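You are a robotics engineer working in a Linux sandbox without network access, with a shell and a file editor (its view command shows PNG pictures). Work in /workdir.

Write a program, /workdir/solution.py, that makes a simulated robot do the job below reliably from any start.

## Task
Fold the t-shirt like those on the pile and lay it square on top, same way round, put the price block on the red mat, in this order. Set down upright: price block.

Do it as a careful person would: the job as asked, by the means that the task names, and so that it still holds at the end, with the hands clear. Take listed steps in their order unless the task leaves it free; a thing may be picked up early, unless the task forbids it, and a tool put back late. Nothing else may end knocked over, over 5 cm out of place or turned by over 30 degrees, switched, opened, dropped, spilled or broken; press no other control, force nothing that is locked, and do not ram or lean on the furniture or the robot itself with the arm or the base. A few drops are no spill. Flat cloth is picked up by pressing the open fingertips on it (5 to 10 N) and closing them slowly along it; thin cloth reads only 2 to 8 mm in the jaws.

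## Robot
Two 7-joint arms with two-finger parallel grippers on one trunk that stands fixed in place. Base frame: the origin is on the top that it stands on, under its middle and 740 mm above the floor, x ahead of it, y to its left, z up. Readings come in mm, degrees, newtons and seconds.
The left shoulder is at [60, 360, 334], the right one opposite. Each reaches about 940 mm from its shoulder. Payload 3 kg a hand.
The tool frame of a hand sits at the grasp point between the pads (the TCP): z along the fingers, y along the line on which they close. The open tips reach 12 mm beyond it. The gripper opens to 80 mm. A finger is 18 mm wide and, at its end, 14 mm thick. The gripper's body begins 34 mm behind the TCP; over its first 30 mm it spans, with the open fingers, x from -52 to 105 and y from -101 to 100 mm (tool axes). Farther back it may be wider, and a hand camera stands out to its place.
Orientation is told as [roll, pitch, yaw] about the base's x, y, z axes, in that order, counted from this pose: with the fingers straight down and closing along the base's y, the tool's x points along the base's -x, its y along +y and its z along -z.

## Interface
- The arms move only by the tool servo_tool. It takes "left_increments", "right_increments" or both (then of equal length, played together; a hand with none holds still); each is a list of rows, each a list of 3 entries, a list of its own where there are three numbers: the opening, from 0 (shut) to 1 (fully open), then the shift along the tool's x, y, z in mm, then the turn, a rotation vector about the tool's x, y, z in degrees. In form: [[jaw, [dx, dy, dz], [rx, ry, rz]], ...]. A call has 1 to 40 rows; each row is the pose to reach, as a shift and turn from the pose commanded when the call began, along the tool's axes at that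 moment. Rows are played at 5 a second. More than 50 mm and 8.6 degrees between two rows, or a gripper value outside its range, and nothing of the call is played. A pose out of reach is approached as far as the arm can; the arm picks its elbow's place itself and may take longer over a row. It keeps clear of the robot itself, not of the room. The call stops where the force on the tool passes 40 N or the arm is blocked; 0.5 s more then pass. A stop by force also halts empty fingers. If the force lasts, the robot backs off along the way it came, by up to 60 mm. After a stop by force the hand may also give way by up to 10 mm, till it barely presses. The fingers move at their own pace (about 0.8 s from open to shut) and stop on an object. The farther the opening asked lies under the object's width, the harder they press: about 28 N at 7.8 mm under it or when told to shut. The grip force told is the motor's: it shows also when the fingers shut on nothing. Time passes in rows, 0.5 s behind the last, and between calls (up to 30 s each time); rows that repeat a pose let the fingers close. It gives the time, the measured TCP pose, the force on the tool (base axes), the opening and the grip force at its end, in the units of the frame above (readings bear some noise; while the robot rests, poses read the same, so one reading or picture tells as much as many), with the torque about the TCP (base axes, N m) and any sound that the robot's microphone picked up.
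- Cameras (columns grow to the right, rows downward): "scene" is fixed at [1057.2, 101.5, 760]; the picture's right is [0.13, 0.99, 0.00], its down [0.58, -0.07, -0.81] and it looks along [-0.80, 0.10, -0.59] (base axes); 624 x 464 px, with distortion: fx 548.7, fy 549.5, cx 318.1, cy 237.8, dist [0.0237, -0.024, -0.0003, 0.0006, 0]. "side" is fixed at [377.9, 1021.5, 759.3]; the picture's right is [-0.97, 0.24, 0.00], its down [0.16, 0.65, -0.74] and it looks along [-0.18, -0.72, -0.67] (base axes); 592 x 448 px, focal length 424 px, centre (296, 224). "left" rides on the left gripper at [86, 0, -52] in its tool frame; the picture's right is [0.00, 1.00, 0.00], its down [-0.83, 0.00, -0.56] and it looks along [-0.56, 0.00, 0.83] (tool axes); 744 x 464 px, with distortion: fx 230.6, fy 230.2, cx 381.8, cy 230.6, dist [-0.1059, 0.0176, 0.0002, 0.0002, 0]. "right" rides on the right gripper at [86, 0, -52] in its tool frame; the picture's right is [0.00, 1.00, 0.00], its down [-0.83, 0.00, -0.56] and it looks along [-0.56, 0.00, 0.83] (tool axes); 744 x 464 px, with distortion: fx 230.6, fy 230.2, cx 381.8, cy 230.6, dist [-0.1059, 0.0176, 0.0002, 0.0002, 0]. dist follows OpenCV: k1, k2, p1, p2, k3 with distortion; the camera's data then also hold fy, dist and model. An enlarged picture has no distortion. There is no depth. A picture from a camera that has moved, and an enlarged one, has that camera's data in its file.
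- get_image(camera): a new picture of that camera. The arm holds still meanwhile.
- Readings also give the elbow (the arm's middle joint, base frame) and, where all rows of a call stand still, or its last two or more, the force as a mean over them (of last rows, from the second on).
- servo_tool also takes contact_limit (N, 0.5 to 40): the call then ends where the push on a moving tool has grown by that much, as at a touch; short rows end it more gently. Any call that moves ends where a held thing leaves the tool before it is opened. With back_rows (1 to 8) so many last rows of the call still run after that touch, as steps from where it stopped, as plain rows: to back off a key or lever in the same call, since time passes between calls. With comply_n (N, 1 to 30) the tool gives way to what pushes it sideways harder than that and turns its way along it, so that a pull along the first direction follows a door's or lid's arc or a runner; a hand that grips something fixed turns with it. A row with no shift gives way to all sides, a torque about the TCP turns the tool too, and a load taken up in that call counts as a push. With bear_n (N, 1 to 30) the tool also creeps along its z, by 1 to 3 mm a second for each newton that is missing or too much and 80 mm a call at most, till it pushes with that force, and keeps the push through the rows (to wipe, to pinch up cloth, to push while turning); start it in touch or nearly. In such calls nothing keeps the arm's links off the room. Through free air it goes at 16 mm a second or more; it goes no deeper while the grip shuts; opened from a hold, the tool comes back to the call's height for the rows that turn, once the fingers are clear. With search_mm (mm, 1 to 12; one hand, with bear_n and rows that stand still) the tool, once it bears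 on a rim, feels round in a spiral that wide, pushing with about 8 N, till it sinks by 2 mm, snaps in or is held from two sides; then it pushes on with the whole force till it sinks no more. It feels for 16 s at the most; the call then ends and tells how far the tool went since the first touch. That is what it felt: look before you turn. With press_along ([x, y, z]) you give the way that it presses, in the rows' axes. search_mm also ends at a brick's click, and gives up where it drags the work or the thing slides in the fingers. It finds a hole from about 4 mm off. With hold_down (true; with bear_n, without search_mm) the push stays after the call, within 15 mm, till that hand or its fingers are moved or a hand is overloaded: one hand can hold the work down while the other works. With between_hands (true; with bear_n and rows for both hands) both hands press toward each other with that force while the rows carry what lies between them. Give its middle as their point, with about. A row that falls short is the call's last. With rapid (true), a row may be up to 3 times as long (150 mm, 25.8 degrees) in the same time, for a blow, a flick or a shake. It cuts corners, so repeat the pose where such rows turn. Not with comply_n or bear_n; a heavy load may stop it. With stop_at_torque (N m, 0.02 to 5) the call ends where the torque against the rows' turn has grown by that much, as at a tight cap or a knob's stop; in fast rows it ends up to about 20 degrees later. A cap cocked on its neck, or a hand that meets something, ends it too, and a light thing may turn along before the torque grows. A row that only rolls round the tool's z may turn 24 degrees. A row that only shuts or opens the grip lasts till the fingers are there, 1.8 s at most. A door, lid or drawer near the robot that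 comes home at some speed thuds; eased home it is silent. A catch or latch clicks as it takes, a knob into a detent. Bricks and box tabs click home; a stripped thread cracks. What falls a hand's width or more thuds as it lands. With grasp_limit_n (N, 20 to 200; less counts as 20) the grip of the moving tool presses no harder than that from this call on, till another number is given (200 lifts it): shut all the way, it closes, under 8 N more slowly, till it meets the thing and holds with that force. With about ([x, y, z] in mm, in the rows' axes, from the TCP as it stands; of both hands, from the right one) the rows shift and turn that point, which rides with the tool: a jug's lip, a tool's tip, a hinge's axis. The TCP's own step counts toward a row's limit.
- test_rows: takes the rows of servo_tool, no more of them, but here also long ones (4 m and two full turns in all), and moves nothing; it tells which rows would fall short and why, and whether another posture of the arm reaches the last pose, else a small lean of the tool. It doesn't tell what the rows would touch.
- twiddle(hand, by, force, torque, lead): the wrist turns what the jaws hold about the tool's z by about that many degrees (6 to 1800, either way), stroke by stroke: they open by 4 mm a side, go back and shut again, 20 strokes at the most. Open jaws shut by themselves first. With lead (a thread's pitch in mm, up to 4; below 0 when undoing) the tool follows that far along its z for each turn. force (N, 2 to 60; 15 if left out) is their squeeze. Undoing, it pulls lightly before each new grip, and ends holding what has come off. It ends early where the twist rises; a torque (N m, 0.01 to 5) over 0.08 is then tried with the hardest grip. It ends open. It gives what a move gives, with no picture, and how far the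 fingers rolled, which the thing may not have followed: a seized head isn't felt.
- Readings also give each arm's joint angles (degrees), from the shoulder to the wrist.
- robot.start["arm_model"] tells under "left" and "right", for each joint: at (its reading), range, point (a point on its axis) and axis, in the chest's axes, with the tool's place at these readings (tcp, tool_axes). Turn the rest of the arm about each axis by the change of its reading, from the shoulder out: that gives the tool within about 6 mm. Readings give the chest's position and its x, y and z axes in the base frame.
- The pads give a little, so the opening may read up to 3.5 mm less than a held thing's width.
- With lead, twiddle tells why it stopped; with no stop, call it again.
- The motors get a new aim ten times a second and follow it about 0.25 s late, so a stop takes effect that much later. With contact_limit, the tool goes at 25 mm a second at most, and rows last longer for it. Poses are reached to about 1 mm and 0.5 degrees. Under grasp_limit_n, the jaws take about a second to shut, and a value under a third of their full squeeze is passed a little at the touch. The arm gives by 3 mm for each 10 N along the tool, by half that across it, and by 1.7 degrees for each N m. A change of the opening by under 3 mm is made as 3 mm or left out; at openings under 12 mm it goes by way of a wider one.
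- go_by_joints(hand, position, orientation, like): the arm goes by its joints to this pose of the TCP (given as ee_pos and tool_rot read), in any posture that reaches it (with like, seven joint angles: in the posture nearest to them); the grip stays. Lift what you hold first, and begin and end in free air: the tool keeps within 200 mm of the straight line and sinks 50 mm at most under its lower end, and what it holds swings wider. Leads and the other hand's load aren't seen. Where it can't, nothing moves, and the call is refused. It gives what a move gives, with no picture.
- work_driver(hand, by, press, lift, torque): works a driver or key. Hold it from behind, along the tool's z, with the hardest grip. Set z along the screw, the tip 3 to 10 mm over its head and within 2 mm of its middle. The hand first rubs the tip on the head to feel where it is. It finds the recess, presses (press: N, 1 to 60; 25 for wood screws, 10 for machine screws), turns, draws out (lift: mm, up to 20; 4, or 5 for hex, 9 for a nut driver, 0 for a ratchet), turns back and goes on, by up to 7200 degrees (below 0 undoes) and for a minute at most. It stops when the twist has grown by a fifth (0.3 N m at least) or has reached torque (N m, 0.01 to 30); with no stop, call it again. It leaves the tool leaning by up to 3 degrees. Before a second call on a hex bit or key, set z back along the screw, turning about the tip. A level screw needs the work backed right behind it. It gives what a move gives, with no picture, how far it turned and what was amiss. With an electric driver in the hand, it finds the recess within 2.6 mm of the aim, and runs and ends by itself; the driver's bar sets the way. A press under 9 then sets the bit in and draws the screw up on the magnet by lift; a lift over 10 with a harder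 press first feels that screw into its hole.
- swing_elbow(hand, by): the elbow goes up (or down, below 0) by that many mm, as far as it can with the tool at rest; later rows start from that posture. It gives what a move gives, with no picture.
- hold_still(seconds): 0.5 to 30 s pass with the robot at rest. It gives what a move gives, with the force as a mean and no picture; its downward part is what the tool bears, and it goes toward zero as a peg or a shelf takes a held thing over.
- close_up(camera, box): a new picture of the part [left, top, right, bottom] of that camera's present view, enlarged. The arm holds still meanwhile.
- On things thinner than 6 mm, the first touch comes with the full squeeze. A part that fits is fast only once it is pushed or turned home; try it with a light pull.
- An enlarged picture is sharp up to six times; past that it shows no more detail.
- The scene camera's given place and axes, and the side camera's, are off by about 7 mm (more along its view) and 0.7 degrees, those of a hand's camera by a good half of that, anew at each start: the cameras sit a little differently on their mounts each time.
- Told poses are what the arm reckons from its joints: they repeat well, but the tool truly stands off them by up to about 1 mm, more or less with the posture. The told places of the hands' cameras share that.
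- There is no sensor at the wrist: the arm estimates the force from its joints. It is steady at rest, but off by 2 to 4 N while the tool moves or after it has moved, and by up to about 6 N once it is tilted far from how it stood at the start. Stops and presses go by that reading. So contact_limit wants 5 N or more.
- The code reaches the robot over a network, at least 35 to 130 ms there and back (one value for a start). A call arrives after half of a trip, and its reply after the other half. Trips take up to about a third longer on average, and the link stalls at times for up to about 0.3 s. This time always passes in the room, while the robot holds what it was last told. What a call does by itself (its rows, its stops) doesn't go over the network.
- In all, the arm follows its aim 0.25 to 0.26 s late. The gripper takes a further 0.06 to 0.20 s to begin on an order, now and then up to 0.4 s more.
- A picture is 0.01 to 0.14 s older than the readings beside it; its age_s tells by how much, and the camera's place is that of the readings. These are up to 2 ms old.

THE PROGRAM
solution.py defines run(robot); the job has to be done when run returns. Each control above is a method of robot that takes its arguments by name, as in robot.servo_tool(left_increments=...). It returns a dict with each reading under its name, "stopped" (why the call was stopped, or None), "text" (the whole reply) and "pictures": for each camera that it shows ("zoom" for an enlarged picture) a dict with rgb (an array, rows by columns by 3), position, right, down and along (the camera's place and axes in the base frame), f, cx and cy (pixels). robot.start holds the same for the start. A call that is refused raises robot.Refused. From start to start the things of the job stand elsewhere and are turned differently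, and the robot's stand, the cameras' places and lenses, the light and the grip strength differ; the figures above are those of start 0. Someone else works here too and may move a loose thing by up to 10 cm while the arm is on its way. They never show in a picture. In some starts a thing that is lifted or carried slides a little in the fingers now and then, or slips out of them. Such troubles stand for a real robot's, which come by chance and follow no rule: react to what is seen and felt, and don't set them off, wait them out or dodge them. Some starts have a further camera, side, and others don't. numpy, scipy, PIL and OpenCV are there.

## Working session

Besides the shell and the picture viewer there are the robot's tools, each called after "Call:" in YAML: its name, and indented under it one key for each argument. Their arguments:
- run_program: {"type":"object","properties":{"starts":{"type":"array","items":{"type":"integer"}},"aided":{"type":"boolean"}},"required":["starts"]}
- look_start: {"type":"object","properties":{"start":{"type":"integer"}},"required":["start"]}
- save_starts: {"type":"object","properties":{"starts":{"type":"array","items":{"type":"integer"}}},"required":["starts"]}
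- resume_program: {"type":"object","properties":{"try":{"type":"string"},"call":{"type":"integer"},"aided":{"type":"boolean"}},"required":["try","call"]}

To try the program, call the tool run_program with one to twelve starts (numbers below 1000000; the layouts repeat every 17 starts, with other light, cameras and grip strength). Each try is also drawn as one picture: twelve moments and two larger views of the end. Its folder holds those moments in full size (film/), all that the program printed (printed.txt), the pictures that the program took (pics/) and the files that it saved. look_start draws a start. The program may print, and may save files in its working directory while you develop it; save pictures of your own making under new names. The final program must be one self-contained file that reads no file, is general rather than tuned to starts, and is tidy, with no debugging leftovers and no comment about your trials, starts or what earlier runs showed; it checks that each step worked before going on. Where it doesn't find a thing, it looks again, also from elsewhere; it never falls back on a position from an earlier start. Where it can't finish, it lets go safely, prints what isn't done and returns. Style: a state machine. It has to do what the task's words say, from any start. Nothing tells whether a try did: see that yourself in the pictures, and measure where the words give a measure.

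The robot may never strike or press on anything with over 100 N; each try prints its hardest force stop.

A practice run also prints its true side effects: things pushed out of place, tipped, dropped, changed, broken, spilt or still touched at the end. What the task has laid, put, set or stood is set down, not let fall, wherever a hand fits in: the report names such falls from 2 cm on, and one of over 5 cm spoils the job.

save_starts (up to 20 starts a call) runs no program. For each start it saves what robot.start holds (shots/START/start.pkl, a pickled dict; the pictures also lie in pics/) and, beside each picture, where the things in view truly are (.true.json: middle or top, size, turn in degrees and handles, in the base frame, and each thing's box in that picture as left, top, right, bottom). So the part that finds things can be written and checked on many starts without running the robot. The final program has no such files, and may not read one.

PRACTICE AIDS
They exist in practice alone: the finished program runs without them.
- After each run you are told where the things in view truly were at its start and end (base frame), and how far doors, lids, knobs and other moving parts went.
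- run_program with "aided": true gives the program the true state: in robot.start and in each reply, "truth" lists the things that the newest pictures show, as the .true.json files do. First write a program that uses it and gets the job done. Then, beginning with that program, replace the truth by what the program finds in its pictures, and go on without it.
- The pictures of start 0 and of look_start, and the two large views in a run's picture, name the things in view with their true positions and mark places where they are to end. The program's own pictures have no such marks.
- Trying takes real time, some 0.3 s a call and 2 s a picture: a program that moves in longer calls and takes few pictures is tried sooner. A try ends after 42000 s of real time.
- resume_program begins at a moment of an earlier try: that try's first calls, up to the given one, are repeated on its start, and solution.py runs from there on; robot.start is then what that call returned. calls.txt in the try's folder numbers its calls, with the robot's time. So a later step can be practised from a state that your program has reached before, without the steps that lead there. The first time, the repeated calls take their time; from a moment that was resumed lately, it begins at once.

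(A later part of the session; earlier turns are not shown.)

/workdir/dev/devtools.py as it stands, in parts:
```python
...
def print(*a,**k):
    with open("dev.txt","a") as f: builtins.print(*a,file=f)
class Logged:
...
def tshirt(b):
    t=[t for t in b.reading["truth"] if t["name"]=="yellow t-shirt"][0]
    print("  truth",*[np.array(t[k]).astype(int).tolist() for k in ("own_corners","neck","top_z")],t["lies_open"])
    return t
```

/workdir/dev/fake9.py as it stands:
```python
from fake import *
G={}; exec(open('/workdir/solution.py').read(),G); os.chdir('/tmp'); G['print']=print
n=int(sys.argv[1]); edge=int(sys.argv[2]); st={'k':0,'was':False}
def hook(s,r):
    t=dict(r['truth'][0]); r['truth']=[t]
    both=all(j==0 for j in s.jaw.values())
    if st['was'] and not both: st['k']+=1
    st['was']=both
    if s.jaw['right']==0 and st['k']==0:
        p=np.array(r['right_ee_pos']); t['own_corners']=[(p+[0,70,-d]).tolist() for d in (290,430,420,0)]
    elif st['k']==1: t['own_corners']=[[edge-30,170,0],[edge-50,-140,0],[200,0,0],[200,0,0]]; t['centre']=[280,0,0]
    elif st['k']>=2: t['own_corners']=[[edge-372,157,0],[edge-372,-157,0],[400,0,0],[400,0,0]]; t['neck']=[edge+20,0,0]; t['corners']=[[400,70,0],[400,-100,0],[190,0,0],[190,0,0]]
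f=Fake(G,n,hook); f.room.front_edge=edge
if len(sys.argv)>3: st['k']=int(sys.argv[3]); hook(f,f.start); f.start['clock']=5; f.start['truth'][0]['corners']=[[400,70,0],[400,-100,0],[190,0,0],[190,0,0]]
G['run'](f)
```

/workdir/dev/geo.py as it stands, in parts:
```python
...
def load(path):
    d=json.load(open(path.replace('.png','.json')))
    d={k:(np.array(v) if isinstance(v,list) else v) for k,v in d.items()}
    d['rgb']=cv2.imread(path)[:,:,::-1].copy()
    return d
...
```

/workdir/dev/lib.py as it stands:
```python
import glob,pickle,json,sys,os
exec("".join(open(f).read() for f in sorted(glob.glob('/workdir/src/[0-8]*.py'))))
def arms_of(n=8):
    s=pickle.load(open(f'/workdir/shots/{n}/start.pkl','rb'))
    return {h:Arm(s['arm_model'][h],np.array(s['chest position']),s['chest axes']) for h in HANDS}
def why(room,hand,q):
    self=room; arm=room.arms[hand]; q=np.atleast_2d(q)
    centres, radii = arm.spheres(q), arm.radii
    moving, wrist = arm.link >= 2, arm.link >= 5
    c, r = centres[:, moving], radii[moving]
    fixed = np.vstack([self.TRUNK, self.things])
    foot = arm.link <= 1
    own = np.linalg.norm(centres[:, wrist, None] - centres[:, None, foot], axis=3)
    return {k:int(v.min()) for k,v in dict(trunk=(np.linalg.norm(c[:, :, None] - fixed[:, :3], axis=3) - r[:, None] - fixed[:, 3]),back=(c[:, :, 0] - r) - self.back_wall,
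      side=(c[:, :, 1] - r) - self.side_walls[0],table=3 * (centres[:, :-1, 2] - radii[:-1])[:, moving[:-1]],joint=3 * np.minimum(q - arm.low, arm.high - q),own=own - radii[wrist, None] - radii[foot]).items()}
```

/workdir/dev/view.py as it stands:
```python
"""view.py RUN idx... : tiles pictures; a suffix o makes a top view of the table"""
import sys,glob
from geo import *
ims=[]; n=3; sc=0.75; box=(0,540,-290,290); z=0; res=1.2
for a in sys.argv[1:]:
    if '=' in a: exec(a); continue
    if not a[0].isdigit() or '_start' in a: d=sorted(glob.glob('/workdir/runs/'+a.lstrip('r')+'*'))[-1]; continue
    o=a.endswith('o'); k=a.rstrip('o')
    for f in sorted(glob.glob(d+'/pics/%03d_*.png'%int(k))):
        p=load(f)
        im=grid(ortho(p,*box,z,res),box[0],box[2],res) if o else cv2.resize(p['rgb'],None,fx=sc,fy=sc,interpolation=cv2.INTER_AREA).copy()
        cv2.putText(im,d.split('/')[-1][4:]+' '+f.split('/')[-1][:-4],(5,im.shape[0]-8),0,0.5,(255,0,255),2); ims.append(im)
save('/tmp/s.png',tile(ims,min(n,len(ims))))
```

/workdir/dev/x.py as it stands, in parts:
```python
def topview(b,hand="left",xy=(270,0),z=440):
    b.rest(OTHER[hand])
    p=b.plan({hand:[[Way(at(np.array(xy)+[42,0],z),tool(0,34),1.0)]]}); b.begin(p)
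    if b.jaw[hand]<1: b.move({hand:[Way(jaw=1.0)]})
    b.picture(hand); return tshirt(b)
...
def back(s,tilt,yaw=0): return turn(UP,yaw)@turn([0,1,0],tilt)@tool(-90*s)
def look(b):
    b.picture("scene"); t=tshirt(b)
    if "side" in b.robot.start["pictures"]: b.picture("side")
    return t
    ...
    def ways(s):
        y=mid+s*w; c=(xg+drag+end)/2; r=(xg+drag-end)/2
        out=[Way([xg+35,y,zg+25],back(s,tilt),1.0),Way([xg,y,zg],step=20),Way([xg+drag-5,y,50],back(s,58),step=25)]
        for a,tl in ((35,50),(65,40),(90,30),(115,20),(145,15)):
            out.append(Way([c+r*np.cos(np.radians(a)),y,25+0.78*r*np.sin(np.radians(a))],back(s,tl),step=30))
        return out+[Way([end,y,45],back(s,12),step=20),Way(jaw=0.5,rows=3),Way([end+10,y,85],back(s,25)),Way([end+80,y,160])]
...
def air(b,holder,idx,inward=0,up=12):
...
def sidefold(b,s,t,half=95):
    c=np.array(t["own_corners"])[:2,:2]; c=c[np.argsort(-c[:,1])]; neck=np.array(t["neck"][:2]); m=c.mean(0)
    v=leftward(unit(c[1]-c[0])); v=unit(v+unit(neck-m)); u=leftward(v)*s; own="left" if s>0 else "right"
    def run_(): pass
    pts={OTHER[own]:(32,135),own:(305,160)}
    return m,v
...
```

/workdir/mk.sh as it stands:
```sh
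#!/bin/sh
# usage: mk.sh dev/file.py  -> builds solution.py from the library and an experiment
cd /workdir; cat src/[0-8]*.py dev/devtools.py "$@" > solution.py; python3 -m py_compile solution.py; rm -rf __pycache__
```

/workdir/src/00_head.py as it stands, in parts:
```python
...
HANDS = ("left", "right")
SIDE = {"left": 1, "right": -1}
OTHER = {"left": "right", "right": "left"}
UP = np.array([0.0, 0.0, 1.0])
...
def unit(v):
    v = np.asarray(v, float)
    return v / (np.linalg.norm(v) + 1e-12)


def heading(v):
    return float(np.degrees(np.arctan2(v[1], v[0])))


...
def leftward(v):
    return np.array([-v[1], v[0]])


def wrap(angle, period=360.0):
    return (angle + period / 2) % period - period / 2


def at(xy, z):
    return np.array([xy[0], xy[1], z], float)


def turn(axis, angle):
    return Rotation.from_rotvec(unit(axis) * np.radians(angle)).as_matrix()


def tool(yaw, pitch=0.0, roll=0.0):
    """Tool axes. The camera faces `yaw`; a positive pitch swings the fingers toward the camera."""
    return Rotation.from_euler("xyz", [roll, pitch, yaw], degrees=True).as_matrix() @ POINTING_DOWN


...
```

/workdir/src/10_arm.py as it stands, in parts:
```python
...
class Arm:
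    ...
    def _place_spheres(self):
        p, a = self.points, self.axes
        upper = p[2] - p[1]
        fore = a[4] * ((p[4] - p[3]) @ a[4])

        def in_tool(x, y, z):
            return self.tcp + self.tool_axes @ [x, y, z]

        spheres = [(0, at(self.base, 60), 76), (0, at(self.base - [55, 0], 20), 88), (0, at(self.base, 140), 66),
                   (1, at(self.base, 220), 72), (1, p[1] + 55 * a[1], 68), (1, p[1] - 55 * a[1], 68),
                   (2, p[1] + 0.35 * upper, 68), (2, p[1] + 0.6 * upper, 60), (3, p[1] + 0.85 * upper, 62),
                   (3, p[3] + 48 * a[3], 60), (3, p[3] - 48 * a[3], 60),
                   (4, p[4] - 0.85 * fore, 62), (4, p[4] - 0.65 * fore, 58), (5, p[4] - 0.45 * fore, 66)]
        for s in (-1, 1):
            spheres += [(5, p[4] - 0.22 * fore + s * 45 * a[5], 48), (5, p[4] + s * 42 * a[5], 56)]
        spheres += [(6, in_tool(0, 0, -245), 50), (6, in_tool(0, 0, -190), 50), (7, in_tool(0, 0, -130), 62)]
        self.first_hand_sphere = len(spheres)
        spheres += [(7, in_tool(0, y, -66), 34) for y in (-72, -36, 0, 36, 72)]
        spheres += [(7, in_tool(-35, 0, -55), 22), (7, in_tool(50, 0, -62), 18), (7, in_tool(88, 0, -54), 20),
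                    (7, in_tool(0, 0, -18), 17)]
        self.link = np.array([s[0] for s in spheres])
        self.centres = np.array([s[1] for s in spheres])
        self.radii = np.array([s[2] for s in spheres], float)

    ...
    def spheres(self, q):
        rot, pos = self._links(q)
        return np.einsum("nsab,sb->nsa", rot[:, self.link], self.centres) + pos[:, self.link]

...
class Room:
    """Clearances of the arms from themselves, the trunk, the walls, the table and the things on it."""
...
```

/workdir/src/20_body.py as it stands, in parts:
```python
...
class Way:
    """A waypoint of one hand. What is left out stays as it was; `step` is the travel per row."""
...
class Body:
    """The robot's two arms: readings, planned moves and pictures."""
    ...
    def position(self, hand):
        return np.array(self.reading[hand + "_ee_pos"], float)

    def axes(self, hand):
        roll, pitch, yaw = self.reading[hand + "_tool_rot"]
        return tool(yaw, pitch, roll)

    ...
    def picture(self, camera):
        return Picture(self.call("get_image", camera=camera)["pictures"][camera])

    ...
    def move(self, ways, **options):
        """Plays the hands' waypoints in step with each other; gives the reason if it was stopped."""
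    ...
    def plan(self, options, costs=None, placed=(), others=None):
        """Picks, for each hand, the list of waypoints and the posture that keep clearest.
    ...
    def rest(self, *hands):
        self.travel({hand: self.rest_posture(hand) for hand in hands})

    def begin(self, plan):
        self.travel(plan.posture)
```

```bash
cd /workdir/dev && grep STOP ../runs/012_*/dev.txt | cut -c150-400; python3 view.py r012 48 51 55 61o r013 50 52 56 63o n=4 sc=0.6 res=1.4
```

```text
pped in row 2 (right hand): the arm was blocked (forearm on the other arm); the commanded pose is now the measured one
```

View /tmp/s.png

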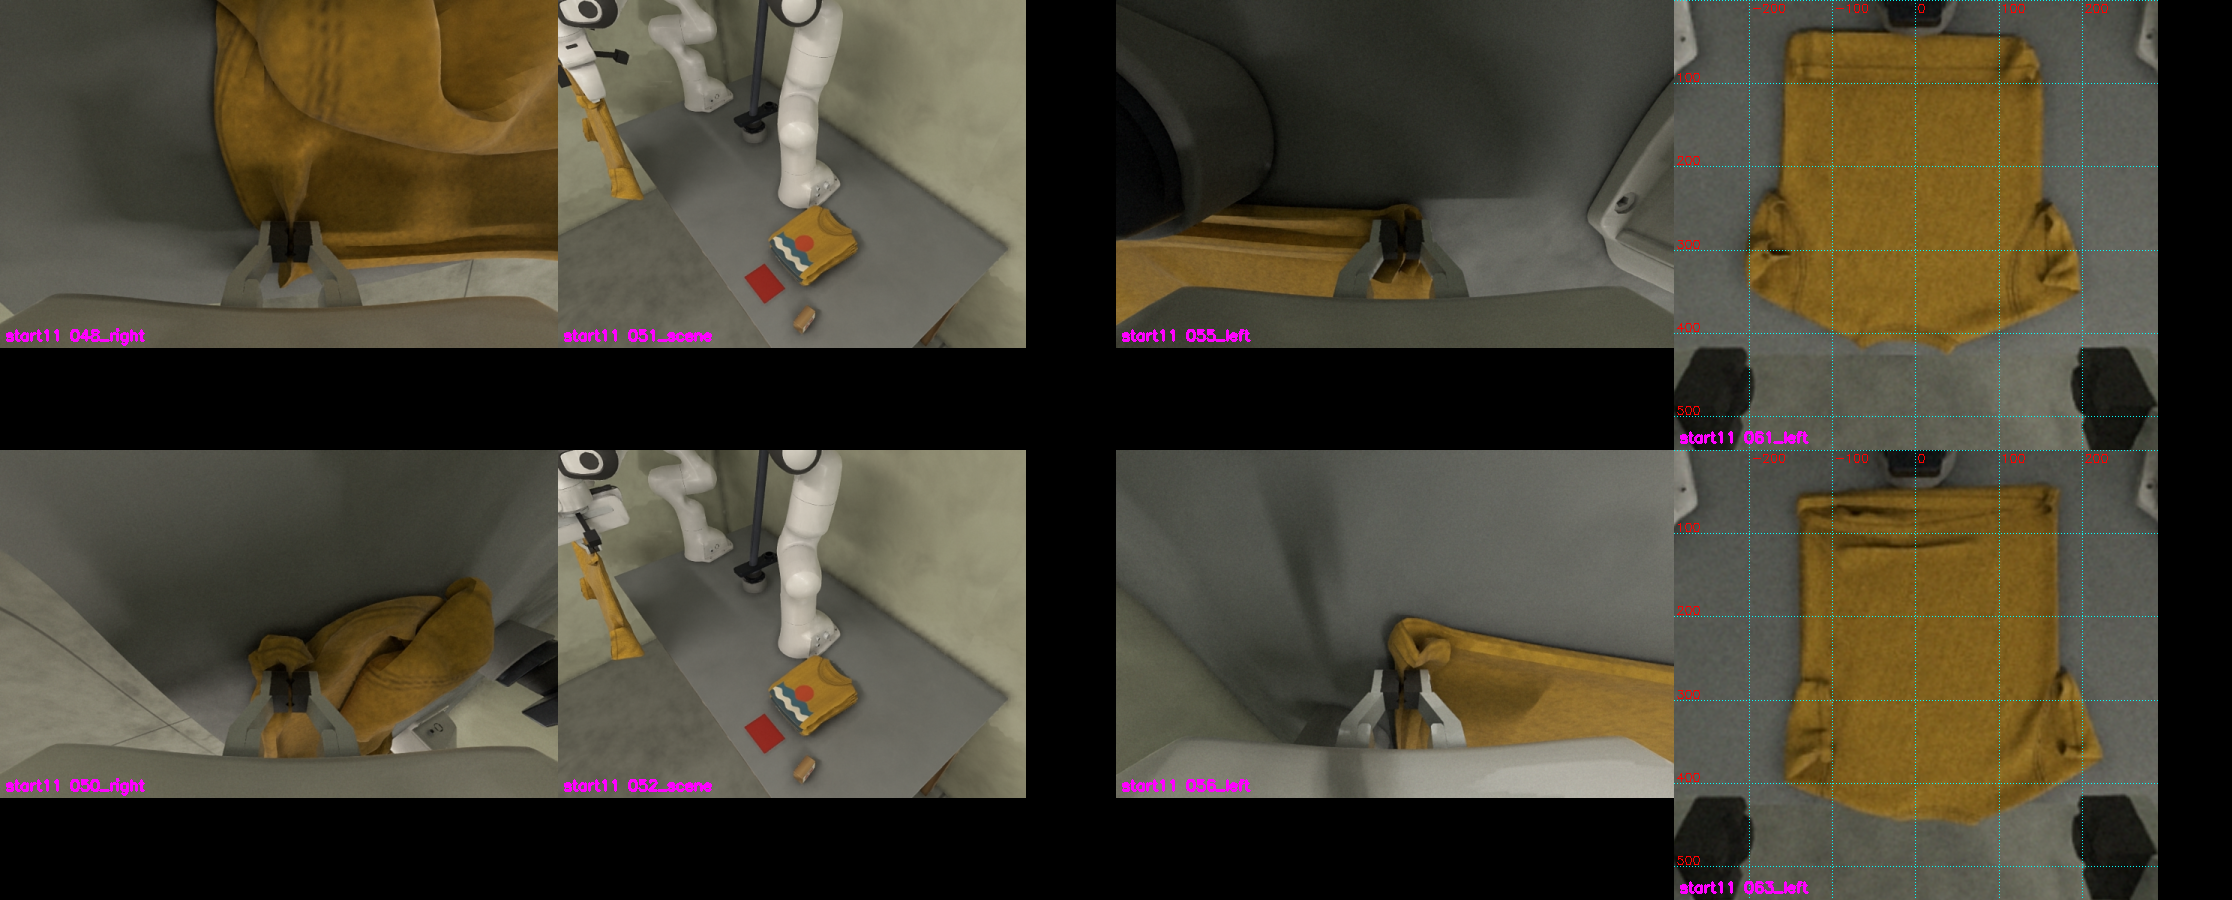

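```bash
cd /workdir/dev && cat >> lib.py <<'E'
def readlog(run):
    out=[]
    with open(glob.glob('/workdir/runs/'+run+'*/log.pkl')[0],'rb') as f:
        while True:
            try: out.append(pickle.load(f))
            except EOFError: return out
E
python3 - <<'E'
from lib import *
A=arms_of(11); R=Room(A)
for run in ('012','013'):
  for name,kw,r in readlog(run)[:6]:
    if 'left_joint angles' not in r: continue
    ql,qr=np.array(r['left_joint angles']),np.array(r['right_joint angles'])
    a,b=A['left'].spheres(ql[None])[0],A['right'].spheres(qr[None])[0]; d=np.linalg.norm(a[:,None]-b,axis=2)-A['left'].radii[:,None]-A['right'].radii
    i,j=np.unravel_index(d.argmin(),d.shape)
    print(run,name,ql.round(),qr.round(),round(d.min()),i,j,a[i].round(),b[j].round(),bool(r.get('stopped')))
a=A['left']; print(np.round(a.points),np.round(a.axes,2),a.zero)
E
```

```text
012 go_by_joints [ 68.  22. -30. 132.  27.  50.   7.] [  0. -27.  -0. 142.   0.  65.   0.] 269 15 25 [387.  43. 310.] [ 460. -288.  426.] False
012 go_by_joints [ 68.  22. -30. 132.  27.  50.   7.] [ 67.  10. -37. 151.  29.  41.  15.] 28 21 25 [418.  -4. 146.] [402. -99. 146.] False
012 servo_tool [ 46.  28.  -7. 131.  20.  41.  11.] [ 62.  23. -28. 147.  44.  36.   3.] 28 21 25 [418.  -5.  85.] [ 402. -100.   83.] False
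012 servo_tool [ 46.  29.  -7. 131.  20.  40.  11.] [ 62.  24. -28. 147.  45.  36.   2.] 27 21 25 [416.  -6.  80.] [400. -99.  79.] False
012 servo_tool [ 46.  29.  -7. 131.  20.  40.  12.] [ 62.  24. -28. 147.  45.  36.   3.] 23 21 25 [418.  -7.  80.] [403. -98.  81.] True
013 go_by_joints [ 68.  22. -30. 132.  27.  51. -82.] [  0. -27.  -0. 142.   0.  65.   0.] 265 15 25 [389.  39. 311.] [ 460. -288.  426.] False
013 go_by_joints [ 68.  22. -30. 132.  27.  51. -82.] [ 73.  11. -42. 150.  32.  42. -77.] 69 15 17 [389.  39. 311.] [ 355. -139.  311.] False
013 servo_tool [ 38.  27.  -0. 131.  14.  41. -74.] [ 68.  23. -34. 147.  45.  39. -87.] 66 15 17 [387.  53. 258.] [ 362. -124.  255.] False
013 servo_tool [ 38.  28.   0. 132.  14.  39. -74.] [ 67.  24. -33. 147.  46.  38. -88.] 65 15 17 [382.  53. 250.] [ 361. -122.  249.] False
013 servo_tool [ 38.  28.   0. 132.  15.  39. -74.] [ 67.  24. -32. 147.  48.  37. -89.] 63 15 17 [382.  54. 246.] [ 358. -120.  244.] False
[[ 60. 360. 334.]
 [ 60. 360. 334.]
 [ 56. 245. 628.]
 [ 57. 321. 658.]
 [ 67. 692. 528.]
 [ 67. 692. 528.]
 [ 69. 780. 421.]] [[ 0.    0.   -1.  ]
 [-1.    0.03  0.  ]
 [ 0.01  0.37 -0.93]
 [-1.    0.02 -0.  ]
 [-0.02 -0.85  0.52]
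 [-1.    0.03  0.  ]
 [ 0.    0.    1.  ]] [-88.05 -21.43  -0.68 142.97  -0.32  58.5  -88.61]
```

```bash
cd /workdir && sed -i 's/for y in (-72, -36, 0, 36, 72)\]/for y in (-78, -40, 0, 40, 78)]/' src/10_arm.py && cat > dev/e11.py <<'E'
def spread2(b,edge,w=185):
    b.rest(*HANDS); b.picture("scene"); b.picture("right")
    t=topview(b); b.rest("left"); c=np.array(t["own_corners"][3])[:2]; out=unit(c-np.array(t["centre"])[:2]); c=c+8*out
    hang=np.array([360,-90,690.])
    opts=[[Way(at(c,100),tool(heading(out)+d),0.5),Way(at(c,15)),Way(at(c,200)),Way(hang)] for d in (0,180,45,-45,135,-135)]
    p=b.plan({"right":opts},{"right":[0,0,10,10,10,10]}); print("pick",p.clearance,p.option); b.begin(p)
    b.move({"right":[Way(at(c,30),jaw=0.5),Way(at(c,14.5),step=8)]})
    b.move({"right":[Way(jaw=0,rows=2)]})
    b.move({"right":p.ways["right"][2:]+[Way(rows=3)]})
    g,a=air(b,"right",2)
    opts={}; costs={}
    for h,s in SIDE.items():
        R0=tool(a) if h==g else b.axes(h); opts[h]=[]; costs[h]=[]
        for tw in ((0,) if h==g else (0,-35,35,-70,70)):
            for tl in (0,20,35):
                R=turn(UP,tw)@R0; T=turn([0,1,0],tl)@R
                opts[h].append([Way([340,s*w,450],R),Way([215,s*w,400],T),Way([215,s*w,345]),Way([290,s*w,255],step=30),Way([edge-70,s*w,150],R,step=30),Way([edge-25,s*(w-10),40],step=30),Way(jaw=0.6,rows=2),Way([edge-25,s*w,170])]); costs[h].append(0.2*abs(tw)+0.1*tl)
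    p=b.plan(opts,costs,placed=HANDS); print("lay",p.clearance,p.option)
    b.move({h:w_[:1] for h,w_ in p.ways.items()}); look(b)
    b.move({h:w_[1:] for h,w_ in p.ways.items()})
    return topview(b)
def hemlay3(b,t,edge,mode,low):
    c=np.array(t["own_corners"])[:2,:2]; c=c[np.argsort(-c[:,1])]
    u=unit(c[0]-c[1]); n=leftward(u)
    if n@(np.array(t["centre"][:2])-c[0])<0: n=-n
    a=wrap(heading(u)-90); opts={}; costs={}; hem=edge-378
    for h,s in SIDE.items():
        k=c[0 if s>0 else 1]; opts[h]=[]; costs[h]=[]
        for t0 in ((10,25) if mode=="along" else (0,10)):
          for tl in (15,25,35):
            if mode=="along":
                g=k-s*20*u+14*n; y=s*131; R=tool(0); G=tool(a,t0); T=tool(0,tl); zt=22; g2=g-s*4*u; hx=hem+14
                tail=[Way([hx,y,22],T,step=25),Way(jaw=0.35,rows=3),Way([hx+5,y,55],tool(0,40)),Way([hx+140,y,130])]
            else:
                g=g2=k-s*22*u+22*n; y=s*134; R=back(s,0); G=back(s,t0,a); T=back(s,tl); zt=22+0.3*t0; hx=hem+26
                tail=[Way([hx,y,22+0.4*tl],T,step=25),Way(jaw=0.4,rows=3),Way([hx+10,y,62],back(s,40)),Way([hx+140,y,130])]
            ws=[Way(at(g,60),G,0.4),Way(at(g2,zt)),Way([edge-130,(y+g[1])/2,170]),Way([edge-90,y,330],R),Way([edge-40,y,470]),Way([edge+60,y,450])]
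            ws+=[Way([edge+60,y,250]),Way([edge+10,y,80]),Way([edge-100,y,45],T,step=35)] if low else [Way([edge+45,y,380]),Way([edge-110,y,320],T),Way([edge-260,y,190],step=35)]
            opts[h].append(ws+tail); costs[h].append(0.2*tl+(t0 if mode!="along" else 0))
    p=b.plan(opts,costs); print("hem",p.clearance,p.option); b.begin(p)
    b.move({h:[Way(at(w[0].position,w[1].position[2]+20),jaw=0.4),Way(at(w[0].position,w[1].position[2]),step=20)] for h,w in p.ways.items()})
    b.move({h:[Way(rows=5)] for h in HANDS},bear_n=7)
    b.move({h:[Way(b.position(h)+at(w[1].position-w[0].position,0)*f,jaw=j) for f,j in ((0.5,0.2),(1,0))] for h,w in p.ways.items()},bear_n=7)
    b.move({h:w_[2:6] for h,w_ in p.ways.items()}); look(b)
    b.move({h:w_[6:] for h,w_ in p.ways.items()})
    return topview(b)
def fold_side2(b,s,t,m,v,tilt,half=93):
    u=leftward(v)*s; own="left" if s>0 else "right"
    tips=np.array(t["own_corners"])[2:,:2]; dt=((tips-m)@u).max()
    pts={OTHER[own]:(38,157-13),own:(300,max(150,min((dt+120)/2,175)))}
    opts={}; costs={}
    for h,(a,d) in pts.items():
        r=d-half+3; opts[h]=[]; costs[h]=[]
        for yaw in (0,180):
            for p1 in (0,-15,15):
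                def R(lean): return turn(at(v,0),-s*lean)@tool(heading(v)+yaw,p1)
                # lean>0: fingers point inward
                t0,t1=((10,-tilt) if tilt else (0,0))
                g=m+a*v+d*u
                ws=[Way(at(g,70),R(t0),0.4),Way(at(g,22+0.3*t0))]
                for i,k in enumerate(np.radians([30,60,90,120,150,180])):
                    ws.append(Way(at(m+a*v+u*(half-3+r*np.cos(k)),18+0.85*r*np.sin(k)+(6+0.3*tilt if i>=4 else 0)),R(t0+(t1-t0)*(i+1)/6),step=20))
                e=ws[-1].position
                ws+=[Way(e+[0,0,0.15*tilt],jaw=0.45,rows=3),Way(e+at(-u*(25 if h!=own else 0),4+0.15*tilt),step=12),Way(e+at(-u*25+v*25,100))]
                opts[h].append(ws); costs[h].append(0.3*abs(p1))
    p=b.plan(opts,costs); print("side",p.clearance,p.option); b.begin(p)
    b.move({h:[Way(w[1].position+[0,0,20],jaw=0.4),Way(w[1].position,step=20)] for h,w in p.ways.items()})
    b.move({h:[Way(rows=5)] for h in HANDS},bear_n=7)
    b.move({h:[Way(jaw=0.2),Way(jaw=0)] for h in HANDS},bear_n=7)
    b.move({h:w_[2:] for h,w_ in p.ways.items()})
def run(robot):
    robot=Logged(robot); b=Body(robot)
    key=int(round(tshirt(b)["centre"][0]*1000+tshirt(b)["centre"][1]))
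    edge,mode,low,tilt={232913:(430,"along",True,0),216910:(480,"along",False,25),183939:(430,"across",True,25),247948:(480,"across",False,0),241034:(430,"along",True,25),146008:(430,"across",True,0)}[key]; print("variant",edge,mode,low,tilt)
    b.room.front_edge=edge
    t=spread2(b,edge)
    t=hemlay3(b,t,edge,mode,low)
    m,v=sidefold(b,1,t)
    fold_side2(b,1,t,m,v,tilt); t=topview(b); fold_side2(b,-1,t,m,v,tilt)
    topview(b)
E
sed -i "s/\[\[edge-30,170,0\],\[edge-50,-140,0\],\[200,0,0\],\[200,0,0\]\]; t\['centre'\]=\[280,0,0\]/[[190,100,0],[235,-190,0],[400,0,0],[400,0,0]]; t['centre']=[330,0,0]/" dev/fake9.py
./mk.sh dev/x.py dev/e11.py; cd dev; for a in "0 430" "10 480" "11 430" "5 480"; do echo == $a; python3 fake9.py $a | grep -v -e truth -e '#' | cut -c1-200; done
```

```text
== 0 430
variant 430 along True 0
pick 30.91565774177147 {'right': np.int64(0)}
spin 0
lay -119.14101870747491 {'left': np.int64(2), 'right': np.int64(0)}
     !! clearance {'left': -4, 'right': 105, 'between': 194}
     !! miss left 10.276509018953917
     !! clearance {'left': -3, 'right': 15, 'between': 208}
hem 12.125403097492466 {'left': np.int64(4), 'right': np.int64(4)}
side -0.4313382299981683 {'right': np.int64(4), 'left': np.int64(0)}
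     !! clearance {'left': 37, 'between': 3}
     !! clearance {'left': 41, 'right': 44, 'between': 3}
     !! clearance {'left': 44, 'right': 44, 'between': 3}
     !! clearance {'left': 44, 'right': 44, 'between': 3}
     !! clearance {'left': 43, 'right': 0, 'between': 3}
side -0.43134281662343454 {'left': np.int64(4), 'right': np.int64(0)}
     !! clearance {'left': 0, 'right': 49, 'between': 26}
== 10 480
variant 480 along False 25
pick 35.0 {'right': np.int64(2)}
spin 0
lay -80.17245279275211 {'left': np.int64(2), 'right': np.int64(0)}
     !! clearance {'left': -4, 'right': 105, 'between': 170}
     !! miss left 7.916439679966581
     !! clearance {'left': -3, 'right': 15, 'between': 183}
hem 20.637094019384577 {'left': np.int64(5), 'right': np.int64(5)}
side 8.221473587427383 {'right': np.int64(5), 'left': np.int64(0)}
     !! clearance {'right': 75, 'between': 8}
     !! clearance {'left': 53, 'between': 8}
side 8.08058377798585 {'left': np.int64(5), 'right': np.int64(0)}
     !! clearance {'left': 80, 'between': 8}
     !! clearance {'right': 53, 'between': 8}
== 11 430
variant 430 across True 25
pick -7.884652634622391 {'right': np.int64(0)}
     !! clearance {'right': -9, 'between': 192}
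     !! clearance {'right': -8, 'between': 198}
     !! clearance {'right': -2, 'between': 161}
spin 0
lay -119.37494650688885 {'left': np.int64(2), 'right': np.int64(0)}
     !! clearance {'left': -4, 'right': 100, 'between': 185}
     !! miss left 10.225400316210374
     !! clearance {'left': -3, 'right': 17, 'between': 198}
hem 3.830379917551319 {'left': np.int64(0), 'right': np.int64(3)}
     !! clearance {'right': 9, 'between': 126}
     !! clearance {'left': 6, 'right': 6, 'between': 85}
side -5.795596873831045 {'right': np.int64(4), 'left': np.int64(0)}
     !! clearance {'left': 43, 'between': 5}
     !! clearance {'left': 54, 'right': 44, 'between': -1}
     !! clearance {'left': 64, 'right': 44, 'between': 1}
     !! clearance {'left': 64, 'right': 44, 'between': 1}
     !! clearance {'left': 49, 'right': -1, 'between': -2}
side -5.813557307387811 {'left': np.int64(4), 'right': np.int64(0)}
     !! clearance {'right': 43, 'between': 5}
     !! clearance {'left': 44, 'right': 54, 'between': -1}
     !! clearance {'left': 44, 'right': 64, 'between': 1}
     !! clearance {'left': 44, 'right': 64, 'between': 1}
     !! clearance {'left': -1, 'right': 49, 'between': -2}
== 5 480
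variant 480 across False 0
pick 35.0 {'right': np.int64(0)}
spin 0
lay -80.42961393085423 {'left': np.int64(2), 'right': np.int64(0)}
     !! clearance {'left': -4, 'right': 105, 'between': 184}
     !! miss left 8.20801295284546
     !! clearance {'left': -3, 'right': 15, 'between': 197}
hem 8.002871818191437 {'left': np.int64(2), 'right': np.int64(4)}
     !! clearance {'right': 8, 'between': 126}
     !! clearance {'left': 18, 'right': 10, 'between': 126}
     !! clearance {'left': 20, 'right': 8, 'between': 105}
side 32.75299070637587 {'right': np.int64(3), 'left': np.int64(0)}
side 32.75299190012031 {'left': np.int64(3), 'right': np.int64(0)}
```

```bash
cd /workdir; ls; ls src dev runs | head -100; cat mk.sh; wc -l src/* dev/*.py
```

```text
dev
mk.sh
pics
runs
shots
solution.py
src
start0
dev:
base.py
devtools.py
e1.py
e10.py
e11.py
e2.py
e3.py
e4.py
e5.py
e6.py
e7.py
e8.py
e9.py
fake.py
fake9.py
geo.py
kin0.py
lib.py
sheet.py
t1.py
tops.py
view.py
x.py

runs:
002_start0
003_start0
005_start0
005_start17
005_start34
005_start51
006_start0
007_start0
007_start10
007_start11
007_start13
007_start15
007_start5
007_start7
007_start8
008_start8
009_start8
010_start8
011_start0
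011_start1
011_start10
011_start11
011_start2
011_start5
012_start11
013_start11

src:
00_head.py
10_arm.py
20_body.py
30_picture.py
#!/bin/sh
# usage: mk.sh dev/file.py  -> builds solution.py from the library and an experiment
cd /workdir; cat src/[0-8]*.py dev/devtools.py "$@" > solution.py; python3 -m py_compile solution.py; rm -rf __pycache__
   60 src/00_head.py
  144 src/10_arm.py
  236 src/20_body.py
   34 src/30_picture.py
   94 dev/base.py
   22 dev/devtools.py
   14 dev/e1.py
   29 dev/e10.py
   80 dev/e11.py
   16 dev/e2.py
   41 dev/e3.py
   36 dev/e4.py
   64 dev/e5.py
   10 dev/e6.py
   15 dev/e7.py
    7 dev/e8.py
   17 dev/e9.py
   45 dev/fake.py
   15 dev/fake9.py
   35 dev/geo.py
   38 dev/kin0.py
   21 dev/lib.py
   14 dev/sheet.py
   22 dev/t1.py
   17 dev/tops.py
   13 dev/view.py
  139 dev/x.py
 1278 total
```

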